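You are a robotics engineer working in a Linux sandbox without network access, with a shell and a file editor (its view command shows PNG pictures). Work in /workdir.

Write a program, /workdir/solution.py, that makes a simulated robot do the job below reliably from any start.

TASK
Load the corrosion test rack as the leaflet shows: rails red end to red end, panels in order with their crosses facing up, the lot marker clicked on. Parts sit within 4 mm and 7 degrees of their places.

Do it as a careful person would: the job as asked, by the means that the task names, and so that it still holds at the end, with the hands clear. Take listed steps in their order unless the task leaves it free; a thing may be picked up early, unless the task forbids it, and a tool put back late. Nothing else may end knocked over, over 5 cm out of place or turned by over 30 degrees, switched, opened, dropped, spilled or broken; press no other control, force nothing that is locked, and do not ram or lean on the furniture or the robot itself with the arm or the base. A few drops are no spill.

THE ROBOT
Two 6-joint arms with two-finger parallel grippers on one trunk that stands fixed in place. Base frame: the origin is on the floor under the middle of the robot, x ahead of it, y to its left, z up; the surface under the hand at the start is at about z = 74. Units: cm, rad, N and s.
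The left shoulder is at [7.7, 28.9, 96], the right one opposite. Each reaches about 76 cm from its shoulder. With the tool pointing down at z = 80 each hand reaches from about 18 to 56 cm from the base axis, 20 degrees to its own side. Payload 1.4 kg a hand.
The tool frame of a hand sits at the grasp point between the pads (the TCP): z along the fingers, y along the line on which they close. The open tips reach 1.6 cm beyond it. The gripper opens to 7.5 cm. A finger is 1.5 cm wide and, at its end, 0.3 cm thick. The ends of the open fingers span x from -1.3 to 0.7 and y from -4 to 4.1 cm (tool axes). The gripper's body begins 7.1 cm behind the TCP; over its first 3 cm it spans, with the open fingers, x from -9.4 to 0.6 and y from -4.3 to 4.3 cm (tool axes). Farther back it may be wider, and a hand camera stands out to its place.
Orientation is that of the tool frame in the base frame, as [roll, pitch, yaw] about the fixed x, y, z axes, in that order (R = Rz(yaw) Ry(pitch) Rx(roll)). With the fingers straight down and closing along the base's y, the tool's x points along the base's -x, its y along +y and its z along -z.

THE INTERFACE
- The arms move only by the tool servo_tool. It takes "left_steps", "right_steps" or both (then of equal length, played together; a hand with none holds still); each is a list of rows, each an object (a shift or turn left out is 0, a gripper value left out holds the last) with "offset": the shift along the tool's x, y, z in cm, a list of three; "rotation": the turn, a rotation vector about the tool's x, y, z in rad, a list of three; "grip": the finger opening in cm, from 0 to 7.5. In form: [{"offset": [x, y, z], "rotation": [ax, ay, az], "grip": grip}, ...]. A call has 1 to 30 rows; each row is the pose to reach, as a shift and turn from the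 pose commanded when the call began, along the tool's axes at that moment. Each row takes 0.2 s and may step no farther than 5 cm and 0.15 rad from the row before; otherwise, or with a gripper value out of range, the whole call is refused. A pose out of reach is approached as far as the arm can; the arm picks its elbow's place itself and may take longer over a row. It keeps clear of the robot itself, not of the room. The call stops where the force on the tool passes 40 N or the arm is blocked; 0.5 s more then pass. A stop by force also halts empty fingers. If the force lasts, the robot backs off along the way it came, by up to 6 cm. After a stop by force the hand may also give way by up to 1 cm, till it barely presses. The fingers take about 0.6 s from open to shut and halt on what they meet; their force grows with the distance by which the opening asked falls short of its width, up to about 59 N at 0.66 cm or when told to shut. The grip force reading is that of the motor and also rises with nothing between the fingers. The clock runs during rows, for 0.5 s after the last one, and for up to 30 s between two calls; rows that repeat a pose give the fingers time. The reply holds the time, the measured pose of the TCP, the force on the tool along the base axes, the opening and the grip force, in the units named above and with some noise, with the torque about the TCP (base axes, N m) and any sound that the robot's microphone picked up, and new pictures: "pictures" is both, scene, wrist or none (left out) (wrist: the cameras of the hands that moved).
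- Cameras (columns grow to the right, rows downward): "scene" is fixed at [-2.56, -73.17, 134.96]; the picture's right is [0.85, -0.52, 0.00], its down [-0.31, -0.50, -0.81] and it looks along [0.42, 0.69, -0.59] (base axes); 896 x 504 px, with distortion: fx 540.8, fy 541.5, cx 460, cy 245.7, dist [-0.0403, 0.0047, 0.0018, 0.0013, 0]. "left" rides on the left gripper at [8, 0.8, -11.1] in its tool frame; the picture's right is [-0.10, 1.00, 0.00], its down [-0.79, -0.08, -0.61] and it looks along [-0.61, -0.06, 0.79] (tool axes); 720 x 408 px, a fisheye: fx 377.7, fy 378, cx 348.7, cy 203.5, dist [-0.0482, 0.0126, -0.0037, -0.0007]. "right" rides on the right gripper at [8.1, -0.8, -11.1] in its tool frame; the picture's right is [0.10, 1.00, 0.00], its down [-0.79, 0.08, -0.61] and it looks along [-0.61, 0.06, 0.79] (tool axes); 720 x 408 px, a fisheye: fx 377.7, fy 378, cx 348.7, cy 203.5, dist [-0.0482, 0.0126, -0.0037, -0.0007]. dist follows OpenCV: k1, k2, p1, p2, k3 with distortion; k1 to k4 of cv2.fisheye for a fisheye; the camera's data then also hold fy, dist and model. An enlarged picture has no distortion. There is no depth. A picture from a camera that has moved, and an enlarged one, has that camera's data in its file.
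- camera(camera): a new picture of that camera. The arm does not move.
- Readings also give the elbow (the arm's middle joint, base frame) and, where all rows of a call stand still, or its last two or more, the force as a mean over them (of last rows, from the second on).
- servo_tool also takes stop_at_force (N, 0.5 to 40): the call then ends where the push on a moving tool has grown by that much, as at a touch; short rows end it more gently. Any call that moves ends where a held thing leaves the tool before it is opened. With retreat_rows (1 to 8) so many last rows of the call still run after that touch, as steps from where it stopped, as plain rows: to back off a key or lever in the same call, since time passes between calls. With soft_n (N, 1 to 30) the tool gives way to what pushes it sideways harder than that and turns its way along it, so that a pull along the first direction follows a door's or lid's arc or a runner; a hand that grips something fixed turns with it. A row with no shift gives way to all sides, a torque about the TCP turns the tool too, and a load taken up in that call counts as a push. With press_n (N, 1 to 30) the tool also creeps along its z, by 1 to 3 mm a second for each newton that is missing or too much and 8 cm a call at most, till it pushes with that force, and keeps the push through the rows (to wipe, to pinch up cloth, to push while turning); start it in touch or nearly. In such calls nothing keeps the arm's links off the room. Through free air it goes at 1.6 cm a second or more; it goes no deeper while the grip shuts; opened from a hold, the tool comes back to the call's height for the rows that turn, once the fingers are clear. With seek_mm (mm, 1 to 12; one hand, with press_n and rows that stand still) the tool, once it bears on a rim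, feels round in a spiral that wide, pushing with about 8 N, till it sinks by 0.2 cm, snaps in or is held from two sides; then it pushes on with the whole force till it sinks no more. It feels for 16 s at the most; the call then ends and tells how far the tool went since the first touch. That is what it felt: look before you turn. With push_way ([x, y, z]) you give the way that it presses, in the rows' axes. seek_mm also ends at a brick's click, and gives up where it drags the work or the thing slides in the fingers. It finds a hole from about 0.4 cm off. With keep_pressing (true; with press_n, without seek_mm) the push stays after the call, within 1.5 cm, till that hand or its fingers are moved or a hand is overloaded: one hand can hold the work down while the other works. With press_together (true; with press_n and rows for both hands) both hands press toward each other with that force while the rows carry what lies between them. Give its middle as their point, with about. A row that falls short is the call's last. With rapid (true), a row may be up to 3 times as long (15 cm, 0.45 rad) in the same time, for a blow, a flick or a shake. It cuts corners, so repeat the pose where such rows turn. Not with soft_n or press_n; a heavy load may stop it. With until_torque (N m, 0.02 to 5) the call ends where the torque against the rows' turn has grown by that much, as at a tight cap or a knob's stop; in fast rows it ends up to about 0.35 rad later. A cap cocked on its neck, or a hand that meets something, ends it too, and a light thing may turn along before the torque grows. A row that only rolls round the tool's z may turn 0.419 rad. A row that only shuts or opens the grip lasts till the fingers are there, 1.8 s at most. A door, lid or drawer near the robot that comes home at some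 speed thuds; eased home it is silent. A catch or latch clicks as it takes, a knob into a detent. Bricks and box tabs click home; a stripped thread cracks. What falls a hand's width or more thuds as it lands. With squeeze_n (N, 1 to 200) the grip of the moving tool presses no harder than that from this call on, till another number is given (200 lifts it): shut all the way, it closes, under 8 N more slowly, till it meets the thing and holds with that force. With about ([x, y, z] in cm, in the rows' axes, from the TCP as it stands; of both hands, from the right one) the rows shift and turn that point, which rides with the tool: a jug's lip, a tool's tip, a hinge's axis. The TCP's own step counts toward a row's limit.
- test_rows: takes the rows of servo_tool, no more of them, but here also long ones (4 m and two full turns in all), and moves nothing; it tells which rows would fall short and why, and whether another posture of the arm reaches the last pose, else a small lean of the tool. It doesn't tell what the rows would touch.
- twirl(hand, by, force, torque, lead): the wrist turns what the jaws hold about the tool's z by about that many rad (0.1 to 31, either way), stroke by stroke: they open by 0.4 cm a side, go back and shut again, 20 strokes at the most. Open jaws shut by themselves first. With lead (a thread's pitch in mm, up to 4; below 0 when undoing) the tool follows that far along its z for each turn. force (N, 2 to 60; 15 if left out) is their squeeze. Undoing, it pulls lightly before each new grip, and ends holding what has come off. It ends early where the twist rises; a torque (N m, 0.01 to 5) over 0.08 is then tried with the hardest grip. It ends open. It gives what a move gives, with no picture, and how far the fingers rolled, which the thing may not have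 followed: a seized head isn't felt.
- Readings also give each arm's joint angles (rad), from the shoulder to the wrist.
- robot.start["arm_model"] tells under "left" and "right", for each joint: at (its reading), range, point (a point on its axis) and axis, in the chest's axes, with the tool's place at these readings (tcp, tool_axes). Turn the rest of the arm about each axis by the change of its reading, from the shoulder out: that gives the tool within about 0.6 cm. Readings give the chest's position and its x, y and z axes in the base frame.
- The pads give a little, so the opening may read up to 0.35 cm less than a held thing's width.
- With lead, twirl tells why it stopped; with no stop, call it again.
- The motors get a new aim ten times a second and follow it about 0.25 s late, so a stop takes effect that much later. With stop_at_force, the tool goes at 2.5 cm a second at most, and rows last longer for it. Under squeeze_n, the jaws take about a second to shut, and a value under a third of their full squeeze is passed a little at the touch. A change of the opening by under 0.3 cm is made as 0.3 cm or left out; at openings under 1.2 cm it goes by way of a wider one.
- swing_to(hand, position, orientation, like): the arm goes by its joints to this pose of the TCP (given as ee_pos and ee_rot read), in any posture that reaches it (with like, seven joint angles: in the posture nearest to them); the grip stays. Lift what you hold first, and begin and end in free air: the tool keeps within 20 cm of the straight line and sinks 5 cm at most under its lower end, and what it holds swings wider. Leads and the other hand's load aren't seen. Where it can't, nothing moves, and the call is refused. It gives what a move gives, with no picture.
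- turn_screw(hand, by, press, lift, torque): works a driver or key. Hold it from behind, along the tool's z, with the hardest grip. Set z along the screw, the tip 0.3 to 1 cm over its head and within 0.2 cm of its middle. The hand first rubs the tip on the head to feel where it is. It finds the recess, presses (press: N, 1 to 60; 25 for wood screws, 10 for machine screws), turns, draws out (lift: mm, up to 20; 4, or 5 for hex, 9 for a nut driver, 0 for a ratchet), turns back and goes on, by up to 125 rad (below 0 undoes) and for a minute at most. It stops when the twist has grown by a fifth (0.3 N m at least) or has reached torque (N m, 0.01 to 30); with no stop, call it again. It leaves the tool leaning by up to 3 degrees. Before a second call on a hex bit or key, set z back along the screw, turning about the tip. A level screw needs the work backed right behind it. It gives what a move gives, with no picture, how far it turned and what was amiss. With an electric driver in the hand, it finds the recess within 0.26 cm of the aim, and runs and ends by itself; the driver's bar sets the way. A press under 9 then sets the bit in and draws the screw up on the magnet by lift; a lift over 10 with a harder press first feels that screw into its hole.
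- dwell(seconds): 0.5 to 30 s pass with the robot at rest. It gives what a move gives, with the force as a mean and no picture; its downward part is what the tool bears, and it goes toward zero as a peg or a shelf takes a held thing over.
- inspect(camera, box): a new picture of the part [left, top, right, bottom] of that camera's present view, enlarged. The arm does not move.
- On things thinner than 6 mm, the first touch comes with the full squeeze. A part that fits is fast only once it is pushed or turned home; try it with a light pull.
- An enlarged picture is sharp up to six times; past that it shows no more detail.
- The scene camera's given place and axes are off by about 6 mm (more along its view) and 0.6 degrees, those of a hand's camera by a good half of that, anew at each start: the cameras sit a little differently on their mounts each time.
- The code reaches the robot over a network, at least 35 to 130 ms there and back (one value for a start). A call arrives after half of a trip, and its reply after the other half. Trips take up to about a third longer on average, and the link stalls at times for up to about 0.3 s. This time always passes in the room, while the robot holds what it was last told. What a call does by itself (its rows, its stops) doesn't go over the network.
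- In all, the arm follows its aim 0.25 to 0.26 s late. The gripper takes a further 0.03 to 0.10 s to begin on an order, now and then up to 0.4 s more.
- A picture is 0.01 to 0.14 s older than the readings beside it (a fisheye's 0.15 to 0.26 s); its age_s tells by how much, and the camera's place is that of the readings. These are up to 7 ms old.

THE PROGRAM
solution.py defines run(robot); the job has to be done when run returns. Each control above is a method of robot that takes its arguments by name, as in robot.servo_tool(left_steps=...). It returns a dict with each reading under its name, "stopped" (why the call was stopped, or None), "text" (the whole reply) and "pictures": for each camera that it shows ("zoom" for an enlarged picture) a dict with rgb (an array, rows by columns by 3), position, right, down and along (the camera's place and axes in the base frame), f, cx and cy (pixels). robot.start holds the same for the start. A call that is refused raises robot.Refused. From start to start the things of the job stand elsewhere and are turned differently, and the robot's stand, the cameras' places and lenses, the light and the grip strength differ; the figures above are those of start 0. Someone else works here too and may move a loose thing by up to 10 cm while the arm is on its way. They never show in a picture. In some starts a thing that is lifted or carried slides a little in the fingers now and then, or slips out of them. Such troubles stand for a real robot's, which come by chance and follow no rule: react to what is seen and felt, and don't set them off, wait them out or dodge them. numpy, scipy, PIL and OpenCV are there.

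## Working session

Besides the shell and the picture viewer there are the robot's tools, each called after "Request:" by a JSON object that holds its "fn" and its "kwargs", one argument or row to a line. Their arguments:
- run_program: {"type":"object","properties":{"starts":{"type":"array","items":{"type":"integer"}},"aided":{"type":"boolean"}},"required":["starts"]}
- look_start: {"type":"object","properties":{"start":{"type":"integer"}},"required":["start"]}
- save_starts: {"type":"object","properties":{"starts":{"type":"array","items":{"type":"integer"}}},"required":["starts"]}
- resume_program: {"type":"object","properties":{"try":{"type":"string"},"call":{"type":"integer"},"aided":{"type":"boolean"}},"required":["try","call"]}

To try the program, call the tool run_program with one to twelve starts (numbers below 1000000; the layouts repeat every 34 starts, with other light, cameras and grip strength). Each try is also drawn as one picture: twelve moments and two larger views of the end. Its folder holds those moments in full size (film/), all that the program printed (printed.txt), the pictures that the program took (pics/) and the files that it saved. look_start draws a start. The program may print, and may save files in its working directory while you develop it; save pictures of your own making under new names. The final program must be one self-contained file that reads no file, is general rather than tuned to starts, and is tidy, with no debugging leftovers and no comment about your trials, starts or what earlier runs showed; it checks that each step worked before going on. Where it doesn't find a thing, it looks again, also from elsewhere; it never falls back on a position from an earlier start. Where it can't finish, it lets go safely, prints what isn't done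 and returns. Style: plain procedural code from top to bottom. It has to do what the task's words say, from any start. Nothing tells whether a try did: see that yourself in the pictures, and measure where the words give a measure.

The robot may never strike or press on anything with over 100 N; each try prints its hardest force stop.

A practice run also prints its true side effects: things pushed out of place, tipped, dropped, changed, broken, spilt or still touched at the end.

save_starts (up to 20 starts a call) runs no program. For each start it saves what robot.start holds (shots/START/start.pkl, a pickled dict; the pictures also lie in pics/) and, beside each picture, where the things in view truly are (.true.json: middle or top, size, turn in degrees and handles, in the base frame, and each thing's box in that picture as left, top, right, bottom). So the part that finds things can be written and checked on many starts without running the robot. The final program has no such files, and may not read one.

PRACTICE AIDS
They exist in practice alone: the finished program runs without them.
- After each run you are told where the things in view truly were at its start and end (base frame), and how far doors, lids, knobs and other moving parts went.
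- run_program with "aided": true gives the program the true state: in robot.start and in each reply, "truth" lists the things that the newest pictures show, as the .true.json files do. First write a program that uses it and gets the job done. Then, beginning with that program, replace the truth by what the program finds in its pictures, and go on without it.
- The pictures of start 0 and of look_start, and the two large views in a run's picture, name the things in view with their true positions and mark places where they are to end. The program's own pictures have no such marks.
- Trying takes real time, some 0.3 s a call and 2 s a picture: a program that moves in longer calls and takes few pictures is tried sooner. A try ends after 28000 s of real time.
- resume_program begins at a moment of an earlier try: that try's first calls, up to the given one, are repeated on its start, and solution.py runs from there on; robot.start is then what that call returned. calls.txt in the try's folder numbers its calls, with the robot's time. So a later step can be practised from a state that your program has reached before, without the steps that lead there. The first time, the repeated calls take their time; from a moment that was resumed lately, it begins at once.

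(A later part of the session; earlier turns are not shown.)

```bash
cd /workdir && cat src/40_motion.py src/50_vision.py
```

```text
# ---------------------------------------------------------------- moving the arms
# The readings are some millimetres and degrees off the true pose. Every picture from a hand tells
# that error at one pose, and a linear model (joint offsets, sag, a skewed tool) carries it to others.

FIX_WEIGHTS = np.array([10, 10, 10, 250, 250, 250])


class Stuck(Exception):
    """A step that cannot be done as planned."""


def note(reply):
    for hand, arm in ARMS.items():
        if hand + '_ee_pos' in reply:
            arm['read'] = frame(reply[hand + '_ee_pos'], Rotation.from_euler('xyz', reply[hand + '_ee_rot']).as_rotvec())
            arm['opening'], arm['force'] = reply[hand + '_opening'], np.array(reply[hand + '_wrist_force'])
    STATE['clicked'] = STATE.get('clicked') or any(word in str(reply.get('heard')) for word in ('snap', 'click'))
    carry_along()
    return reply


def error_terms(hand, read):
    _, (shoulder, elbow, wrist, hub, inward) = forward(hand, solve(hand, read)[0])
    across, z = unit(np.cross(Z, shoulder - arm_axis(hand))), read[..., :3, 2]
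    axes = np.stack([0 * z + Z, across, across, across, inward, z], -2)
    points = np.stack([0 * z + arm_axis(hand), shoulder, elbow, wrist, hub, hub], -2)
    by_joint = np.swapaxes(np.concatenate([np.cross(axes, read[..., None, :3, 3] - points), axes], -1), -1, -2)
    torque = sum(np.cross(axes, place[..., None, :] - points)[..., 2] * mass * (np.arange(6) < last)
                 for place, mass, last in ((elbow, 0.5, 2), (wrist, 1.0, 3), (hub + 8 * z, 0.7, 5)))
    in_tool, in_room = np.zeros_like(by_joint), 0 * by_joint + np.diag([0.7, 0.7, 0.3, 0.004, 0.004, 0.01])
    in_tool[..., :3, :3], in_tool[..., 3:, 3:] = 0.1 * read[..., :3, :3], 0.03 * read[..., :3, :3]
    return np.concatenate([0.03 * by_joint, (by_joint * torque[..., None, :])[..., 1:5] / [3000, 2000, 400, 300], in_tool, in_room], -1)


def reading_error(hand, read):
    arm = ARMS[hand]
    distance, angle = apart(arm['fix'], read)
    return error_terms(hand, read) @ arm['model'] + arm['rest'] * np.exp(-(distance / 15) ** 2 - (angle / 0.6) ** 2)[..., None]


def reading_doubt(hand):
    """The covariance of the error that is still left in the hand's pose."""
    terms = error_terms(hand, ARMS[hand]['read'])
    return terms @ inv(ARMS[hand]['normal']) @ terms.T + np.diag(1.5 / FIX_WEIGHTS) ** 2


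def learn_error(hand, true, weight=1.0):
    arm = ARMS[hand]
    terms, error = error_terms(hand, arm['read']), change_of(arm['read'], true)
    distance, angle = apart(arm['fix'], arm['read'])
    weights = (FIX_WEIGHTS * weight * (0.3 if distance < 3 and angle < 0.1 else 1.0)) ** 2
    arm['normal'] += terms.T * weights @ terms
    arm['sum'] += terms.T * weights @ error
    arm['model'] = np.linalg.solve(arm['normal'], arm['sum'])
    arm['fix'], arm['rest'] = arm['read'], error - terms @ arm['model']
    carry_along()


def tool_pose(hand):
    return moved(ARMS[hand]['read'], reading_error(hand, ARMS[hand]['read']))


def reading_for(hand, true):
    read = true
    for _ in range(3 if true.ndim == 2 else 1):
        read = moved(true, -reading_error(hand, read))
    return read


def carry_along():
    for thing in THINGS.values():
        if thing['hand']:
            thing['pose'] = tool_pose(thing['hand']) @ thing['hold']
        elif thing['seated']:
            thing['pose'] = THINGS['base']['pose'] @ thing['seat'] if 'base' in THINGS else np.eye(4)


def load_of(hand):
    return next((name for name, thing in THINGS.items() if thing['hand'] == hand), None)


def middle_of(thing):
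    return apply(thing['pose'], [thing['shape']['points'].mean(0)])[0]


def lose(name, complaint='the %s is not where it was'):
    """Forgets a thing that is not where it should be; the search for it begins there."""
    lost = STATE['lost'] = THINGS.pop(name)
    group = [lost] + [thing for thing in THINGS.values() if thing['seated'] and name == 'base']
    STATE['last seen'] = [box for thing in group if not thing['hand'] for box in boxes_of(thing['kind'], thing['pose'])]
    carry_along()
    raise Stuck(complaint % name)


def is_empty(hand, width):
    return ARMS[hand]['opening'] < max(width - 0.45, 0.1)


def rows_for(hand, poses):
    """The rows that lead through poses; their rotation vectors run on smoothly past half a turn."""
    steps = inv(ARMS[hand]['order']) @ poses
    turns = turn_of(steps)
    for before, turn in zip(turns, turns[1:]):
        if norm(turn - before) > np.pi:
            turn -= 2 * np.pi * unit(turn)
    return [dict(offset=step[:3, 3].tolist(), rotation=turn.tolist()) for step, turn in zip(steps, turns)]


def follow(hand, path, share=0.1, **options):
    """Plays a list of poses, given as readings, keeps track of the pose that is commanded, and tells whether it got through.

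    The given share of the arm's lag at the end is made up for in the moves that follow."""
    arm, load = ARMS[hand], load_of(hand)
    for first in range(0, len(path), 28):
        part = np.array(path[first:first + 28])
        rows = rows_for(hand, part)
        reply = note(STATE['robot'].servo_tool(**{hand + '_steps': rows + rows[-1:]}, **options))
        log('  servo', hand, len(rows), 'F', arm['force'], 'op', arm['opening'], 'lag', change_of(part[-1], arm['read']) * [1, 1, 1, 57, 57, 57], reply=reply)  #DBG
        stopped = reply['stopped'] or 'out of reach' in reply['text']
        if stopped:
            passed = np.array([pose for a, b in zip([arm['order'], *part], part) for pose in line(a, b, 0.05)])
            distances, angles = apart(passed, arm['read'])
            nearest = (distances + 10 * angles).argmin()
            arm['order'] = passed[nearest] if distances[nearest] < 0.6 and angles[nearest] < 0.03 else arm['read']
        else:
            arm['order'] = moved(part[-1], share * (first + 28 >= len(path)) * change_of(part[-1], arm['read']))
        if load and is_empty(hand, THINGS[load]['width']):
            lose(load)
        if stopped:
            return False
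    return True


def line(start, goal, step=1.5):
    change = change_of(start, goal)
    count = int(max(1, np.ceil(norm(change[:3]) / step), np.ceil(norm(change[3:]) / min(0.08, step / 10))))
    return [moved(start, change * (k + 1) / count) for k in range(count)]


def move_line(hand, goal, step=1.5, **options):
    return follow(hand, line(ARMS[hand]['order'], reading_for(hand, goal), step), **options)


def feel_along(hand, goals, slack=0.45):
    """Goes through poses in short steps; gives up, and says so, where something holds the tool back."""
    for start, goal in zip([tool_pose(hand), *goals], goals):
        for pose in line(start, goal, 0.6):
            if not move_line(hand, pose, 0.25, share=0, stop_at_force=35) or apart(tool_pose(hand), pose)[0] > slack:
                return False
    return True


def set_grip(hand, opening, rows=2, **options):
    steps = [dict(grip=float(np.clip(opening, 0, 7.5)))] * rows
    reply = note(STATE['robot'].servo_tool(**{hand + '_steps': steps}, **options))
    log('grip', hand, opening, reply['stopped'], 'op', ARMS[hand]['opening'], 'F', ARMS[hand]['force'], reply[hand + '_gripper_force'], reply=reply)  #DBG
    return reply


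def carried_balls(hand):
    name, balls = load_of(hand), hand_balls(ARMS[hand]['opening'])
    return np.vstack([balls, part_balls(THINGS[name]['kind'], THINGS[name]['hold'])]) if name else balls


def free_space(hand, joints):
    """The gap between an arm, with its load, and all else, for a stack of joint angles."""
    other = OTHER[hand]
    own = arm_balls(hand, joints, carried_balls(hand))
    others = arm_balls(other, solve(other, tool_pose(other))[0], carried_balls(other))
    gaps = arm_gaps(hand, joints, carried_balls(hand), obstacles())
    near = (norm(own[0] - others[0][0], axis=-1).min(-1) < 30) | (ball_gaps(own, (others[0][-9:], others[1][-9:])) < 5)
    if near.any():
        gaps[near] = np.minimum(gaps[near], ball_gaps((own[0][near], own[1]), others))
    hub = forward(hand, joints)[1][3] - arm_axis(hand)
    return np.minimum(gaps, (hub * in_plane(-SIDE[hand] * joints[..., 0], 0 * joints[..., 0] + np.pi / 2)).sum(-1) - 10)


def between(hand, here, there, spacing):
    """Joint angles on the line from here to there, so close that no part of the hand moves farther than the spacing."""
    poses = forward(hand, np.linspace(here, there, 9))[0]
    distances, angles = apart(poses[:-1], poses[1:])
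    return np.linspace(here, there, 2 + int(8.4 * np.maximum(distances, 27 * angles).max() / spacing))[1:]


def routes(hand, start, goal):
    """Clear ways from start to goal, as joint angles to pass through, the plainest first. Where need be they rise at both ends."""
    ends = np.array([start, goal])
    end_gaps, end_poses = free_space(hand, ends), forward(hand, ends)[0]
    if end_gaps[1] < -0.5:
        return

    def clear(joints, margin):
        distances = norm(forward(hand, joints)[0][..., None, :3, 3] - end_poses[:, :3, 3], axis=-1)
        return (free_space(hand, joints) >= np.minimum((end_gaps - 0.25 + 0.1 * distances).min(-1), margin)).all(-1)

    if clear(between(hand, start, goal, 1.2), 3.5):
        yield ends
    for noise, margin in ((0.03, 3.5), (0.15, 3.5), (0.3, 3.5), (0.15, 2), (0.3, 2), (0.5, 2), (0.5, 2), (0.7, 2), (0.3, 1.2), (0.5, 1.2)):
        lifts = RANDOM.uniform(0, 10, (40, 2, 1)) * (Z + RANDOM.normal(size=(40, 2, 3)) * noise)
        lifted, room = solve(hand, shifted(end_poses, lifts))
        lifted = np.where(room[..., None] > 0.03, lifted, ends)
        vias = lifted[:, :1] + np.diff(lifted, axis=1) * np.sort(RANDOM.uniform(0, 1, (40, 2, 1)), 1)
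        vias += noise * ((RANDOM.normal(size=(40, 1, 6)) + 0.4 * RANDOM.normal(size=(40, 2, 6))) * [0.5, 1, 1, 1, 0.7, 0.7] - [0, 0.7, 0, 0, 0, 0])
        vias = np.clip(vias, LOWEST + [0.1, 0.1, 0.4, 0.1, 0.3, 0.1], HIGHEST - 0.1)
        ways = np.concatenate([np.tile(start, (40, 1, 1)), lifted[:, :1], vias, lifted[:, 1:], np.tile(goal, (40, 1, 1))], 1)
        ways = ways[clear(np.linspace(ways[:, :-1], ways[:, 1:], 5, False, axis=2).reshape(40, -1, 6), margin)]
        for way in ways[np.argsort(norm(np.diff(ways, axis=1), axis=-1).sum(1))][:8]:
            if clear(np.vstack([between(hand, here, there, 1.2) for here, there in zip(way, way[1:])]), margin):
                yield way


def can_follow(hand, path):
    """Asks the robot whether it can follow a path, short of the last step."""
    some = path[np.unique(np.linspace(0, max(len(path) - 3, 0), 30).round().astype(int))]
    text = STATE['robot'].test_rows(**{hand + '_steps': rows_for(hand, some)})['text']
    if 'every row' not in text: log('  test', hand, len(path), text)  #DBG
    return 'fall short' not in text


def try_travel(hand, goal):
    """Takes the tool to a pose through free air, and tells whether there was a way."""
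    start, end = solve(hand, np.array([tool_pose(hand), goal]))[0]
    ends, room = solve(hand, np.array([ARMS[hand]['order'], reading_for(hand, goal)]))
    for corners in islice(routes(hand, start, end), 20 if room[1] > -0.02 else 0):
        corners = corners + np.linspace(ends[0] - start, ends[1] - end, len(corners))
        corners[1:] = np.clip(corners[1:], LOWEST + [0.02, 0.02, 0.3, 0.02, 0.02, 0.02], HIGHEST - 0.02)
        legs = [np.vstack([between(hand, here, there, 3.5), there]) for here, there in zip(corners, corners[1:])]
        path = forward(hand, np.vstack(legs))[0]
        if can_follow(hand, path):
            follow(hand, path)
            if apart(ARMS[hand]['read'], path[-1])[0] > 2.5:
                raise Stuck('the %s hand was stopped on its way' % hand)
            return True
    return False


def make_room(hand):
    """Moves a hand that is near the other a short way off, to where it is clear of everything."""
    here, other = tool_pose(hand), tool_pose(OTHER[hand])
    goals = moved(np.tile(here, (300, 1, 1)), RANDOM.normal(size=(300, 6)) * (6, 6, 4, 0.12, 0.12, 0.12))
    joints, room = solve(hand, goals)
    goals = goals[(room > 0.1) & (free_space(hand, joints) > 3.5)]
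    if apart(here, other)[0] < 35 and len(goals):
        gains = apart(goals, other)[0] - 0.5 * apart(goals, here)[0]
        any(try_travel(hand, goal) for goal in goals[np.argsort(-gains)[:3]])


def travel(hand, goal):
    if not try_travel(hand, goal):
        make_room(OTHER[hand])
        make_room(hand)
        raise Stuck('no clear way for the %s hand' % hand)


# ---------------------------------------------------------------- fitting the model to pictures

def given_pose(picture):
    left, _, right = np.linalg.svd(np.array([picture['right'], picture['down'], picture['along']]).T)
    pose = frame(picture['position'])
    pose[:3, :3] = left @ right
    return pose


def robot_bodies():
    """The robot as it hides things from a camera."""
    bodies = [dict(name='robot', shape=shape('chest'), pose=np.eye(4), camera='')]
    for hand in HANDS:
        tool, opening = tool_pose(hand), ARMS[hand]['opening']
        bodies.append(dict(name=hand + ' fingers', shape=shape('fingers', round(opening, 2)), pose=tool, camera=hand))
        bodies.append(dict(name='robot', shape=shape('palm', round(opening, 1)), pose=tool, camera=hand))
        joints = [arm_axis(hand) - 10 * Z, *forward(hand, solve(hand, tool)[0])[1][:4], apply(tool, [(-TOOL_OFFSET, 0, -12)])[0]]
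        for a, b, length, radius in zip(joints, joints[1:], (10, 26, 25, 7, 5), (5, 5, 4.5, 4.5, 3.5)):
            way = unit(b - a)
            pose = from_axes(unit(np.cross(way, (1, 2, 3))), way, a)
            bodies.append(dict(name='robot', shape=shape('link', length, radius), pose=pose, camera=hand))
    return bodies


def make_view(camera, picture, pose):
    rgb = np.ascontiguousarray(picture['rgb'])
    zoomed = not picture.get('model')
    return dict(camera=camera, rgb=rgb, smooth=cv2.GaussianBlur(rgb.astype(np.float32), (0, 0), 0.7), size=np.array(rgb.shape[1::-1]),
                focal=np.array([picture['f'], picture.get('fy', picture['f'])]),
                centre=np.array([picture['cx'], picture['cy']]) - 0.5 * zoomed,
                dist=np.zeros(5) if zoomed else np.array(picture['dist'], float),
                fisheye=picture.get('model') == 'fisheye', pose=pose, given=given_pose(picture), robot=robot_bodies(), maps={}, located=False)


def project(view, points):
    """The pixels of points; those that the lens cannot show land far outside the picture."""
    x, y, z = np.moveaxis((points - view['pose'][:3, 3]) @ view['pose'][:3, :3], -1, 0)
    k, radius = view['dist'], np.maximum(np.hypot(x, y), 1e-9)
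    angle = np.arctan2(radius, z)
    if view['fisheye']:
        scale = angle * np.polyval([*k[::-1], 1], angle ** 2) / radius
        x, y = x * scale, y * scale
    else:
        x, y = x / np.maximum(z, 1e-3), y / np.maximum(z, 1e-3)
        r2 = x * x + y * y
        scale = np.polyval([k[4], k[1], k[0], 1], r2)
        x, y = x * scale + 2 * k[2] * x * y + k[3] * (r2 + 2 * x * x), y * scale + k[2] * (r2 + 2 * y * y) + 2 * k[3] * x * y
    pixels = np.stack([x, y], -1) * view['focal'] + view['centre']
    pixels[angle > (0.9 if k.any() and not view['fisheye'] else 1.3)] = -1e4
    return pixels


def rays_of(view, pixels):
    flat = (np.asarray(pixels, float) - view['centre']) / view['focal']
    undistort = cv2.fisheye.undistortPoints if view['fisheye'] else cv2.undistortPoints
    flat = undistort(flat.reshape(-1, 1, 2), np.eye(3), view['dist'])[:, 0]
    return unit(np.column_stack([flat, np.ones(len(flat))])) @ view['pose'][:3, :3].T


def inside(view, pixels, rim=3):
    return ((pixels > rim) & (pixels < view['size'] - 1 - rim)).all(-1)


def sample(image, pixels):
    columns = np.clip(np.rint(pixels[..., 0]), 0, image.shape[1] - 1).astype(int)
    return image[np.clip(np.rint(pixels[..., 1]), 0, image.shape[0] - 1).astype(int), columns]


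def cast(origin, rays, bodies):
    """For each ray the first hit: its depth, the normal and paint there, and the number of the body."""
    depth, normal = np.full(len(rays), 1e9), np.zeros((len(rays), 3))
    paint, owner = np.full(len(rays), '', 'U6'), np.full(len(rays), -1)
    for number, body in enumerate(bodies):
        turn = body['pose'][:3, :3]
        start, ways = (origin - body['pose'][:3, 3]) @ turn, rays @ turn
        for solid in body['shape']['solids']:
            middle, planes = solid['middle'] - start, solid['planes']
            along = ways @ middle
            near = np.nonzero((middle @ middle - along * along < solid['radius'] ** 2) & (along > -solid['radius']))[0]
            if len(near):
                slope = ways[near] @ planes[:, :3].T
                cross = -(planes[:, 3] + planes[:, :3] @ start) / np.where(np.abs(slope) < 1e-9, 1e-9, slope)
                entry = np.where(slope <= -1e-9, cross, -1e9)
                face, entry = entry.argmax(1), entry.max(1)
                hit = (entry < np.where(slope > -1e-9, cross, 1e9).min(1)) & (entry > 0) & (entry < depth[near])
                near = near[hit]
                depth[near], normal[near], paint[near], owner[near] = entry[hit], planes[face[hit], :3] @ turn.T, solid['paint'], number
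    return depth, normal, paint, owner


def scene_of(view, movers=()):
    """All bodies in a view, beginning with the movers."""
    names = [body['name'] for body in movers]
    return list(movers) + [body for body in list(THINGS.values()) + view['robot'] if body['name'] not in names]


def visible_edges(view, movers):
    """Points on the movers' edges that show in a view, the edges' normals in the picture, and their owners."""
    origin, bodies, focal = view['pose'][:3, 3], scene_of(view, movers), view['focal'][0]
    points = np.vstack([apply(body['pose'], body['shape']['points']) for body in movers])
    ways = np.vstack([body['shape']['ways'] @ body['pose'][:3, :3].T for body in movers])
    owners = np.concatenate([np.full(len(body['shape']['points']), k) for k, body in enumerate(movers)])
    rays, depth = unit(points - origin), norm(points - origin, axis=1)
    aside = np.cross(rays, ways)
    keep = np.nonzero(inside(view, project(view, points)) & (norm(aside, axis=1) > 0.15))[0]
    if len(keep) > 2500:
        keep = keep[RANDOM.uniform(size=len(keep)) < np.maximum(focal / depth[keep] / 15, 2500 / len(keep))]
    keep = keep[cast(origin, rays[keep], bodies)[0] > depth[keep] - 0.03]
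    a, b = (cast(origin, unit(rays[keep] + s * unit(aside[keep]) / focal), bodies) for s in (1.5, -1.5))
    differs = (a[2] != b[2]) | ((a[1] * b[1]).sum(1) < 0.85) | (np.abs(a[0] - b[0]) > 0.5 + depth[keep] * 15 / focal)
    keep = keep[differs & (np.minimum(a[0], b[0]) > depth[keep] * (1 - 8 / focal) - 0.1)]
    along = unit(project(view, points[keep] + 0.01 * ways[keep]) - project(view, points[keep]))
    return points[keep], along[:, ::-1] * [-1, 1], owners[keep]


def edge_map(view, blur):
    """How near each pixel is to an edge, for twelve directions of the edge's normal."""
    if blur not in view['maps']:
        light = np.log(cv2.GaussianBlur(view['smooth'], (0, 0), max(0.5, blur / 4)) + 40)
        gx, gy = cv2.Sobel(light, cv2.CV_32F, 1, 0) / 8, cv2.Sobel(light, cv2.CV_32F, 0, 1) / 8
        xx, xy, yy = (np.einsum('ijk,ijk->ij', a, b) for a, b in ((gx, gx), (gx, gy), (gy, gy)))
        shrink, layers = max(1, int(blur // 2)), []
        if shrink > 2:
            xx, xy, yy = (cv2.resize(a, None, fx=0.5, fy=0.5, interpolation=cv2.INTER_AREA) for a in (xx, xy, yy))
        for angle in np.arange(12) * np.pi / 12:
            across = (xx + yy) / 2 + (xx - yy) * float(np.cos(2 * angle) / 2) + xy * float(np.sin(2 * angle))
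            edge = np.maximum(np.sqrt(np.abs(across)) - 2.5 * np.sqrt(np.abs(xx + yy - across)), 0) ** 2
            edge = cv2.resize(edge / (edge + 0.0004), (view['size'] // shrink).tolist(), interpolation=cv2.INTER_AREA)
            layers.append(cv2.convertScaleAbs(cv2.GaussianBlur(edge, (0, 0), blur / shrink), alpha=255))
        view['maps'][blur] = np.array(layers)
    return view['maps'][blur]


def edge_score(view, blur, pixels, normals):
    layers = edge_map(view, blur)
    limit = np.array(layers.shape[:0:-1], np.float32)
    cells = np.clip((pixels + 0.5) * (limit / view['size']).astype(np.float32), 0, limit - 1).astype(np.int16)
    return layers[np.rint(np.arctan2(normals[..., 1], normals[..., 0]) * 12 / np.pi).astype(int) % 12, cells[..., 1], cells[..., 0]]


def edge_peaks(view, pixels, normals, reach):
    """Along each normal: where the picture's edges lie, and how clear they are."""
    steps, profile = np.arange(-reach - 2, reach + 3), 0
    for aside in range(-2, 3):
        spots = ((pixels + aside * normals[:, ::-1] * [-1, 1])[:, None] + steps[:, None] * normals[:, None]).astype(np.float32)
        profile = profile + cv2.remap(view['smooth'], spots, None, cv2.INTER_LINEAR, borderMode=cv2.BORDER_REPLICATE) / 5
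    slope = norm(profile[:, 2:] - profile[:, :-2], axis=2)
    before, here, after = slope[:, :-2], slope[:, 1:-1], slope[:, 2:]
    contrast, peak = (here / (profile[:, 2:-2].mean(2) + 40)) ** 2, (here > before) & (here >= after)
    places = steps[2:-2] + peak * 0.5 * (before - after) / np.minimum(before - 2 * here + after, -1e-6)
    return places, peak * contrast / (contrast + 0.0036)


def pixel_motion(view, points, pivot):
    """The pixels of points, and how they move with a shift and a turn about the pivot."""
    pixels = project(view, points)
    by_shift = np.stack([(project(view, points + 1e-3 * axis) - pixels) / 1e-3 for axis in (X, Y, Z)], -1)
    return pixels, np.concatenate([by_shift, np.cross((points - pivot)[:, None], by_shift)], -1)


def about(pivot, change):
    return moved(frame(pivot), change) @ frame(-pivot)


def coarse_search(view, points, normals, pivot, doubt):
    """The likeliest change within the doubt, from random tries on ever sharper edge maps."""
    some = RANDOM.permutation(len(points))[:400]
    pixels, motion = (values.astype(np.float32) for values in pixel_motion(view, points[some], pivot))
    across = np.einsum('ni,nij->nj', normals[some], motion)
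    spread = np.sqrt(np.einsum('ni,ij,nj->n', across, doubt, across).mean())
    tries = RANDOM.multivariate_normal(np.zeros(6), doubt, int(np.clip(250 * spread, 500, 5000)))
    tries[0] = 0
    for blur in (12, 8, 5, 3, 2):
        if blur < max(0.8 * spread, 2.5):
            scores = in_parts(lambda part: edge_score(view, blur, pixels + np.tensordot(part, motion, (1, 2)), normals[some]).mean(1),
                              tries.astype(np.float32))
            best = tries[np.argsort(-scores * (1 - 0.004 * np.einsum('ni,ij,nj->n', tries, inv(doubt), tries)))[:40]]
            near = inv(across.T @ across / len(some) / (0.35 * blur) ** 2 + 4 * inv(doubt))
            tries = np.vstack([best, np.repeat(best, 40, 0) + RANDOM.multivariate_normal(np.zeros(6), (near + near.T) / 2, 1600)])
    return tries[0]


def settle(seen, count, pivot, doubt, change):
    """Draws a change to the nearest edges. Gives it with the edges found for each of the movers, and the doubt that is left."""
    for width in (3, 2, 1.4, 1):
        terms = []
        for view, points, normals, owners in seen:
            pixels, motion = pixel_motion(view, apply(about(pivot, change), points), pivot + change[:3])
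            reach = width * (1 if view['dist'].any() else np.sqrt(width))
            terms.append((np.einsum('ni,nij->nj', normals, motion), *edge_peaks(view, pixels, normals, int(3 * reach + 1)), reach, owners))
        step = np.zeros(6)
        for _ in range(4):
            normal, found = 15 * inv(doubt), np.zeros(count)
            pull = -normal @ change
            for across, places, clarity, reach, owners in terms:
                match = clarity * np.exp(-0.5 * ((places - (across @ step)[:, None]) / reach) ** 2)
                total = match.sum(1)
                normal = normal + across.T * (total / (total + 0.2)) @ across
                pull = pull + across.T @ ((match * places).sum(1) / (total + 0.2))
                found += np.bincount(owners, match.max(1), count)
            step = np.linalg.solve(normal, pull)
        change = change + step
    return change, found, 15 * inv(normal)


def fit(views, movers, pivot, doubt):
    """The motion that lays the movers' edges on those in the views.

    Also gives, for each mover, the share of its edges that were found and how many points showed,
    and the doubt (a covariance of shift and turn about the pivot) that is left."""
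    seen = [(view, *visible_edges(view, movers)) for view in views]
    seen = [entry for entry in seen if len(entry[1]) > 5]
    if not seen:
        return np.eye(4), np.zeros(len(movers)), np.zeros(len(movers)), doubt
    leads = sorted({0, int(np.argmax([len(entry[1]) for entry in seen]))})
    results = [settle(seen, len(movers), pivot, doubt, coarse_search(*seen[lead][:3], pivot, doubt)) for lead in leads]
    change, found, left = max(results, key=lambda result: result[1].sum())
    counts = sum(np.bincount(entry[3], minlength=len(movers)) for entry in seen)
    return about(pivot, change), found / np.maximum(counts, 1), counts, left


def doubt_of(shifts, turns, axes=np.eye(4)):
    """A covariance of shift and turn, from deviations along the axes of a pose."""
    turn = np.kron(np.eye(2), axes[:3, :3])
    return turn @ np.diag(np.concatenate([shifts * np.ones(3), turns * np.ones(3)]) ** 2) @ turn.T
```

```bash
cd /workdir && cat src/60_find.py
```

```text
# ---------------------------------------------------------------- finding things

# Colours as the mean and spread of log(R/G), log(B/G) and the log of the brightest channel.
COLOURS = (('wood', 0.12, -0.25, 5.5, 0.04, 0.05, 0.17), ('wood', 0.02, -0.2, 5.58, 0.025, 0.05, 0.02),
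           ('pale', 0.06, -0.1, 5.2, 0.045, 0.06, 0.25), ('pale', 0.0, 0.0, 5.3, 0.035, 0.045, 0.3),
           ('dark', 0.04, -0.05, 4.3, 0.06, 0.1, 0.28), ('red', 0.85, -0.02, 5.35, 0.25, 0.1, 0.3),
           ('orange', 0.53, -0.56, 5.3, 0.13, 0.17, 0.25), ('yellow', 0.2, -0.85, 5.3, 0.07, 0.25, 0.2),
           ('green', -0.28, -0.46, 5.0, 0.14, 0.12, 0.3), ('blue', -0.18, 0.36, 5.3, 0.1, 0.14, 0.35))
PAINTS = {'wood': ['wood'], 'white': ['pale'], 'grey': ['pale', 'dark'], 'red': ['red'], 'orange': ['orange'],
          'zinc': ['pale'], 'copper': ['orange'], 'black': ['dark'], 'blue': ['blue'], 'yellow': ['yellow'],
          'green': ['green'], 'paper': ['pale'], 'table': ['blue']}
# For each kind: the middle of its telling colour, and the ways it can rest (a turn and the height of its origin).
KEY_POINTS = {'base': (-11, 0, 2.9), 'rail': (-8.6, 0, 2.2), 'panel': (0, 0, 3.75), 'marker': (0, 0, 0)}
RESTS = {'base': [(0 * X, 0)],
         'rail': [(0 * X, 0), (np.pi / 2 * X, 0.4), (-np.pi / 2 * X, 0.4)],
         'panel': [(np.pi / 2 * Y, 0.15), (0 * X, 0)],
         'marker': [(np.pi / 2 * Y, 0.9), (0 * X, 1.3)]}


def kind_of(name):
    return 'rail' if name in RAILS else 'panel' if name in PANELS else name


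def new_thing(name, pose):
    return dict(name=name, kind=kind_of(name), shape=shape(kind_of(name)), pose=pose, hand=None, seated=False, votes=0.0, sure=False)


def is_seated(name):
    return name in THINGS and THINGS[name]['seated']


def colour_numbers(rgb):
    red, green, blue = np.moveaxis(np.log(rgb.astype(np.float32) + 12), -1, 0)
    values = (red - green, blue - green, np.maximum(np.maximum(red, green), blue))
    costs = [sum(((value - row[1 + k]) / row[4 + k]) ** 2 + 2 * float(np.log(row[4 + k])) for k, value in enumerate(values))
             for row in COLOURS]
    return np.argmin(costs, 0).astype(np.uint8)


def painted(view, paint):
    """Which pixels have the colour of a paint."""
    if 'colours' not in view:
        view['colours'] = in_parts(colour_numbers, view['smooth'], 60)
    return np.isin([row[0] for row in COLOURS], PAINTS.get(paint, []))[view['colours']]


def spots_of(thing):
    """Points on a thing's surface, with their normals and paints."""
    def make():
        found, corners = [], thing['shape']['points']
        for origin in 100 * unit(np.array(block(-1, 1, -1.1, 1.1, -1.2, 1.2) + list(np.eye(3)) + list(-np.eye(3)))):
            rays = unit(RANDOM.uniform(corners.min(0), corners.max(0), (24, 3)) - origin)
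            depth, normal, paint, owner = cast(origin, rays, [dict(shape=thing['shape'], pose=np.eye(4))])
            found.append([part[owner == 0] for part in (origin + rays * depth[:, None], normal, paint)])
        return [np.concatenate(parts) for parts in zip(*found)]
    points, normals, paints = cached(('spots', thing['kind']), make)
    return points, normals, np.where(paints == 'coat', thing['name'], paints)


def showing(view, thing, points, normals):
    """The pixels of points on a thing, and which of them can be seen."""
    points, origin = apply(thing['pose'], points), view['pose'][:3, 3]
    pixels, rays = project(view, points), unit(points - origin)
    facing = (normals @ thing['pose'][:3, :3].T * rays).sum(1) < -0.2
    return pixels, facing & inside(view, pixels) & (cast(origin, rays, scene_of(view, [thing]))[0] > norm(points - origin, axis=1) - 0.1)


def paint_share(views, thing):
    """The share of the thing's visible surface that has its colour, and how many points of it show."""
    points, normals, paints = spots_of(thing)
    right = []
    for view in views:
        pixels, seen = showing(view, thing, points, normals)
        right += [sample(painted(view, paint), pixels[seen & (paints == paint)]) for paint in set(paints)]
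    right = np.concatenate(right)
    return right.sum() / max(len(right), 1), len(right)


def inset(points):
    """How far points lie within the edge of the board."""
    return ((16, 35) - np.abs(apply(inv(THINGS['board']['pose']), points)[..., :2])).min(-1)


def ground(points):
    """The height of the board or the table under points."""
    return np.where(inset(points) > 0, BOARD_Z, TABLE_Z)


def on_plane(view, pixels, height):
    rays, origin = rays_of(view, pixels), view['pose'][:3, 3]
    return origin + rays * ((height - origin[2]) / np.minimum(rays[:, 2], -1e-3))[:, None]


def pixel_grid(view, step):
    return np.stack(np.meshgrid(*(np.arange(step // 2, size, step) for size in view['size'])), -1)


def evidence(view, paints):
    """How far off the known things are in each pixel, and for each paint how strongly a pixel speaks for
    a new thing: fully where it has that colour unaccounted for, by half where something known has it too."""
    grid, bodies = pixel_grid(view, 3), scene_of(view)
    depth, _, paint, owner = cast(view['pose'][:3, 3], rays_of(view, grid.reshape(-1, 2)), bodies)
    paint = np.where(paint == 'coat', np.array([body['name'] for body in bodies])[owner], paint)
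    local = apply(inv(THINGS['board']['pose']), on_plane(view, grid.reshape(-1, 2), BOARD_Z))
    paint = np.where(owner < 0, np.where((np.abs(local[:, :2]) > (32, 52)).any(1), 'paper', 'table'), paint)

    def enlarged(values):
        return cv2.resize(values.reshape(grid.shape[:2]).astype(np.float32), view['size'].tolist(), interpolation=cv2.INTER_NEAREST)

    maps = {'depth': enlarged(depth)}
    for own in paints:
        alike = [other for other in PAINTS if set(PAINTS[other]) & set(PAINTS[own])] + ['dark', 'paper']
        maps[own] = painted(view, own) * (1 - 0.5 * cv2.dilate(enlarged(np.isin(paint, alike)), np.ones((3, 3)))).astype(np.float16)
    return maps


def colour_scores(views, evidences, thing, poses):
    """How well each pose of a thing accounts for the colours in the views, for the worst of its paints."""
    points, normals, paints = spots_of(thing)
    places, normals = apply(poses, points), normals @ np.swapaxes(poses[:, :3, :3], 1, 2)
    credit, weight = ({paint: 0 for paint in set(paints)} for _ in range(2))
    for view, maps in zip(views, evidences):
        pixels, rays = project(view, places), places - view['pose'][:3, 3]
        seen = inside(view, pixels) & ((normals * unit(rays)).sum(-1) < -0.1) & (sample(maps['depth'], pixels) > norm(rays, axis=-1) - 1)
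        for paint in credit:
            own = paints == paint
            credit[paint] += (seen[:, own] * sample(maps[paint], pixels[:, own])).mean(1, dtype=float)
            weight[paint] += seen[:, own].mean(1)
    return np.prod([(credit[paint] + 0.02) / (weight[paint] + 0.08) for paint in credit], 0) ** (1 / len(credit))


def rail_holders():
    """The poses of a rail that stands in a holder of the board, either way round."""
    return [THINGS['board']['pose'] @ frame(x * X, turn * Z) for x in RAIL_HOLDERS for turn in (np.pi / 2, -np.pi / 2)]


def guesses(views, thing):
    """Resting poses of a thing that would account for colours that nothing else does, the best first."""
    paints = spots_of(thing)[2]
    key_paint, key = 'red' if 'red' in paints else paints[0], KEY_POINTS[thing['kind']]
    evidences, found = [evidence(view, set(paints)) for view in views], []
    offsets = np.array([(0, 0, 0)] + [(r * np.cos(a), r * np.sin(a), 0) for r in (0.4, 1.0) for a in np.arange(5) * 1.257 + r])
    for view, maps in zip(views, evidences):
        blobs = cv2.morphologyEx((maps[key_paint] > 0.9).astype(np.uint8), cv2.MORPH_OPEN, np.ones((3, 3)))
        _, _, stats, middles = cv2.connectedComponentsWithStats(blobs)
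        for blob in np.argsort(-stats[1:, 4])[:5] + 1:
            for turn, height in RESTS[thing['kind']]:
                poses = frame(turn=np.radians(np.arange(0, 360, 3))[:, None] * Z) @ frame(height * Z, turn)
                keys = apply(poses, [key])[:, 0]
                for floor in (BOARD_Z, TABLE_Z):
                    anchor = on_plane(view, middles[[blob]], floor + keys[0, 2])[0]
                    tries = (frame(anchor - keys + offsets[:, None]) @ poses).reshape(-1, 4, 4)
                    within = inset(apply(tries, [thing['shape']['points'].mean(0)]))[:, 0]
                    tries = tries[within > -0.8 if floor == BOARD_Z else within < 0]
                    if len(tries):
                        tries = tries[np.argsort(-in_parts(lambda part: colour_scores([view], [maps], thing, part), tries))[:60]]
                        found.append(tries[colour_scores(views, evidences, thing, tries).argmax()])
    if thing['kind'] == 'rail':
        found += rail_holders()
    scores = colour_scores(views, evidences, thing, np.array(found)) if found else []
    return [found[k] for k in np.argsort(scores)[::-1] if scores[k] > 0.4]


def adjust(views, thing, shift, turn, tilt=0.002):
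    """Fits a resting thing to views, within a doubt; returns the share of its edges that were found, and how many points showed."""
    group = [thing] + [dict(part, pose=thing['pose'] @ part['seat']) for part in THINGS.values() if part['seated'] and thing['kind'] == 'base']
    doubt = doubt_of(np.array([shift, shift, max(0.03, 3 * tilt)]), np.array([tilt, tilt, turn]))
    motion, found, counts, _ = fit(views, group, middle_of(thing), doubt)
    thing['pose'] = motion @ thing['pose']
    return found @ counts / max(counts.sum(), 25), counts.sum()


def fit_at_rest(views, thing, may_lean=True):
    """Fits a thing as lying level or, where that matches clearly better, as leaning on something; returns the share of edges."""
    turn = {'marker': 0.3, 'panel': 0.12}.get(thing['kind'], 0.04)
    adjust(views, thing, 0.4, turn)
    for pose in rail_holders() if thing['kind'] == 'rail' else ():
        if apart(pose, thing['pose'])[0] < 1.3 and apart(pose, thing['pose'])[1] < 0.1:
            thing['pose'] = pose
            return adjust(views, thing, 0.05, 0.003)[0]
    edges, leaning = adjust(views, thing, 0.15, turn / 2)[0], dict(thing)
    if may_lean and 0.25 < edges < 0.8:
        adjust(views, leaning, 0.4, turn, 0.15)
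        better = adjust(views, leaning, 0.2, turn / 2, 0.06)[0]
        if better > edges + 0.1:
            thing['pose'], edges = leaning['pose'], better
    return edges


def sharpest_first(views, thing):
    """The views that show a thing, beginning with the one that shows most of it."""
    points, normals, _ = spots_of(thing)
    worth = [showing(view, thing, points, normals)[1].sum() ** 2 * min(view['focal'][0] / norm((view['pose'] - thing['pose'])[:3, 3]), 25)
             for view in views]
    return [views[k] for k in np.argsort(worth)[::-1] if worth[k] > 0]


def spot(name, views, hints=()):
    """Searches views for a thing that lies loose, and enters it if it is there."""
    THINGS.pop(name, None)
    tried, best = [], (0, None)
    for pose in [*hints, *guesses(views, new_thing(name, None))]:
        if len(tried) < (3 if best[0] > 1.1 else 8) and not any(apart(pose, other)[0] < 0.7 and apart(pose, other)[1] < 0.08 for other in tried):
            tried.append(pose)
            thing = new_thing(name, pose)
            useful = sharpest_first(views, thing)[:3]
            edges = fit_at_rest(useful, thing, not best[1])
            colours, count = paint_share(useful, thing) if useful else (0, 0)
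            colours *= min(1, count / 40)
            log('   guess', name, thing['pose'][:3, 3], thing['pose'][:3, 2], 'edges', edges, 'colours', colours)  #DBG
            taken = any(norm(middle_of(other) - middle_of(thing)) < 1 for other in THINGS.values() if other['kind'] == thing['kind'])
            points = apply(thing['pose'], thing['shape']['points'])
            sunk = (points[:, 2] < ground(points) - 0.5).mean() > 0.06
            if edges > 0.5 and colours > 0.55 and edges + colours / 2 > best[0] and not taken and not sunk:
                best = (edges + colours / 2, thing)
    if best[1]:
        THINGS[name] = best[1]
    return bool(best[1])


def spot_in_holders(views):
    """Enters the panels that stand in the holders of the board or in the slots of the rack."""
    missing = [name for name in PANELS if name not in THINGS]
    poses = [THINGS['board']['pose'] @ frame((x, y, 0)) for x, y in PANEL_HOLDERS]
    if 'base' in THINGS and all(is_seated(name) for name in RAILS):
        poses += [THINGS['base']['pose'] @ seat_pose(name) @ frame(turn=-SAG * Y) for name in PANELS]
    poses = [pose for pose in poses if all(apart(pose, thing['pose'])[0] > 2 for thing in THINGS.values())]
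    if missing and poses:
        shares = np.array([[paint_share(views, new_thing(name, pose)) for pose in poses] for name in missing])
        shares = shares[..., 0] * np.minimum(shares[..., 1] / 30, 1)
        for row, column in zip(*linear_sum_assignment(-shares)):
            thing = new_thing(missing[row], poses[column])
            useful = sharpest_first(views, thing)[:3]
            if shares[row, column] > 0.5 and adjust(useful, dict(thing), 0.15, 0.02, 0.02)[0] > 0.45:
                THINGS[missing[row]] = thing
            log('   holder', missing[row], shares[row, column], missing[row] in THINGS)  #DBG


def line_contrast(view, thing, points, across, normals):
    """How clearly a thin line runs through points on a thing; None if the view cannot tell."""
    pixels, seen = showing(view, thing, points, normals)
    sideways = project(view, apply(thing['pose'], points + across)) - pixels
    along = unit(project(view, apply(thing['pose'], points + 0.1 * np.cross(across, normals))) - pixels)
    seen &= np.abs(along[:, 0] * sideways[:, 1] - along[:, 1] * sideways[:, 0]) > 1.8
    if seen.sum() < 6:
        return None
    spots = pixels[seen, None] + np.linspace(-1.6, 1.6, 17)[:, None] * sideways[seen, None]
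    light = np.log(cv2.remap(view['smooth'], spots.astype(np.float32), None, cv2.INTER_LINEAR).sum(-1) + 30)
    ridge = np.median(light[:, 5:-5] - (light[:, :-10] + light[:, 10:]) / 2, 0)
    return max(-ridge.min(), ridge.max() if thing['kind'] == 'panel' else 0)


def read_marks(views, thing):
    """Turns the model of a panel or of the marker round where its cross or groove says so."""
    if thing['kind'] == 'marker':
        normals = in_plane(np.arange(32) * np.pi / 16, np.full(32, np.pi / 2))
        lines, turns = (0.89 * normals - 0.2 * Z, np.tile(0.16 * Z, (32, 1)), normals), [np.eye(4), frame(turn=np.pi * X)]
    elif thing['kind'] == 'panel':
        arms = np.array([(0, y * t, 1.875 * t) for y in (-1.2, 1.2) for t in np.linspace(-0.9, 0.9, 10)])
        lines = (arms + (0.15, 0, 4.78), 0.3 * unit(np.cross(arms, X)), np.tile(X, (20, 1)))
        turns = [np.eye(4), frame(turn=np.pi * Z), frame(7.5 * Z, np.pi * X), frame(7.5 * Z, np.pi * Y)]
    else:
        return
    votes = thing['votes'] + np.zeros(len(turns))
    for view in views:
        contrasts = [line_contrast(view, dict(thing, pose=thing['pose'] @ turn), *lines) for turn in turns]
        log('   marks', thing['name'], [c and round(float(c), 3) for c in contrasts])  #DBG
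        votes += [0 if contrast is None else np.clip((contrast - 0.04) / 0.03, -1, 2) for contrast in contrasts]
    upright = [0.5 * (thing['kind'] == 'panel') * (thing['pose'] @ turn)[2, 2] for turn in turns]
    best = int(np.argmax(votes + upright))
    thing['pose'], thing['votes'] = thing['pose'] @ turns[best], votes[np.arange(len(turns)) ^ best]
    thing['sure'] = -np.diff(np.sort(votes + upright)[::-1])[0] > 0.8
    if thing['hand']:
        thing['hold'], thing['grasp'] = thing['hold'] @ turns[best], inv(turns[best]) @ thing['grasp']


def align_camera(view, doubt, pivot=None, still=None):
    """Corrects a view's pose by the things that stand still; returns how well they match."""
    still = still or [thing for thing in THINGS.values() if not thing['hand'] and thing['kind'] != 'leaflet']
    for shrink in (1, 9):
        motion, found, counts, _ = fit([view], still, view['pose'][:3, 3] if pivot is None else pivot, doubt / shrink)
        for body in [view] + [body for body in view['robot'] if body['camera'] == view['camera']]:
            body['pose'] = inv(motion) @ body['pose']
    return found @ counts / max(counts.sum(), 200)


def outline_scores(views, maps, face, rim, poses):
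    """How well each pose has a face on the colour that the maps show, and the rim around it off that colour."""
    scores = 0
    for view, colour in zip(views, maps):
        for points, sign in ((face, 1), (rim, -1)):
            pixels = project(view, apply(poses, points))
            scores = scores + sign * (sample(colour, pixels) * inside(view, pixels)).sum(1)
    return scores


def spot_board(views):
    """Finds the board by its wood colour, then by its edges and holders."""
    face = np.array([(x, y, 0) for x in np.linspace(-14.5, 14.5, 7) for y in np.linspace(-33.5, 33.5, 13)])
    rim = [(x, y, 0) for x in np.linspace(-17.5, 17.5, 9) for y in (-37, 37)]
    rim = np.array(rim + [(x, y, 0) for x in (-18, 18) for y in np.linspace(-35, 35, 15)])
    maps = [cv2.GaussianBlur(painted(view, 'wood') - 0.8 * painted(view, 'table'), (0, 0), 3) * (2 - view['fisheye']) for view in views]
    tries = RANDOM.uniform((20, -45, -np.pi / 2), (70, 45, np.pi / 2), (6000, 3))
    for noise in (3, 1.5, 0.7, 0.3, 0.15):
        scores = in_parts(lambda part: outline_scores(views, maps, face, rim, part), frame(tries * (1, 1, 0) + BOARD_Z * Z, tries * Z))
        best = tries[np.argsort(-scores)[:20]]
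        tries = np.repeat(best, 40, 0) + RANDOM.normal(size=(800, 3)) * (noise, noise, noise / 30)
    results = []
    for half_turn in (0, np.pi):
        THINGS['board'] = new_thing('board', frame((*best[0, :2], BOARD_Z), (best[0, 2] + half_turn) * Z))
        adjust(views[:1], THINGS['board'], 1.0, 0.03)
        matches = [align_camera(dict(view, camera=None), doubt_of(0.8, 0.04 if view['fisheye'] else 0.012)) for view in views]
        results.append((np.mean(sorted(matches)[-2:]), THINGS.pop('board')))
    match, board = max(results, key=lambda result: result[0])
    log('board', [round(float(result[0]), 2) for result in results], board['pose'][:3, 3], turn_of(board['pose']))  #DBG
    if match > 0.5:
        THINGS['board'] = new_thing('board', frame((*board['pose'][:2, 3], BOARD_Z), turn_of(board['pose']) * Z))
    return match > 0.5


def spot_leaflet(views):
    """Finds where the leaflet stands, so that the arms keep clear of it."""
    face = np.array([(0.551 * z, y, z) for z in np.linspace(0.7, 25.8, 8) for y in np.linspace(-20.3, 20.3, 12)])
    rim = np.array([(0.551 * z, y, z) for z in np.linspace(0, 20, 8) for y in (-22, 22)] + [(-1, y, 0) for y in np.linspace(-20, 20, 20)])
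    maps = [cv2.GaussianBlur(painted(view, 'paper') - 1.0 * (painted(view, 'table') | painted(view, 'wood')), (0, 0), 2) for view in views]
    tries = RANDOM.uniform((16, -20, -0.35), (32, 20, 0.35), (3000, 3))
    for noise in (1.5, 0.7, 0.3, 0.15):
        poses = THINGS['board']['pose'] @ frame(tries * (1, 1, 0) + (TABLE_Z - BOARD_Z) * Z, tries * Z)
        best = np.argsort(-in_parts(lambda part: outline_scores(views, maps, face, rim, part), poses))[:20]
        tries = np.repeat(tries[best], 30, 0) + RANDOM.normal(size=(600, 3)) * (noise, noise, noise / 20)
    THINGS['leaflet'] = new_thing('leaflet', poses[best[0]])
    match = [adjust(views, THINGS['leaflet'], shift, shift / 25)[0] for shift in (1.0, 0.4)][-1]
    log('leaflet', match, (inv(THINGS['board']['pose']) @ THINGS['leaflet']['pose'])[:3, 3], turn_of(THINGS['leaflet']['pose']))  #DBG
    return match > 0.45
```

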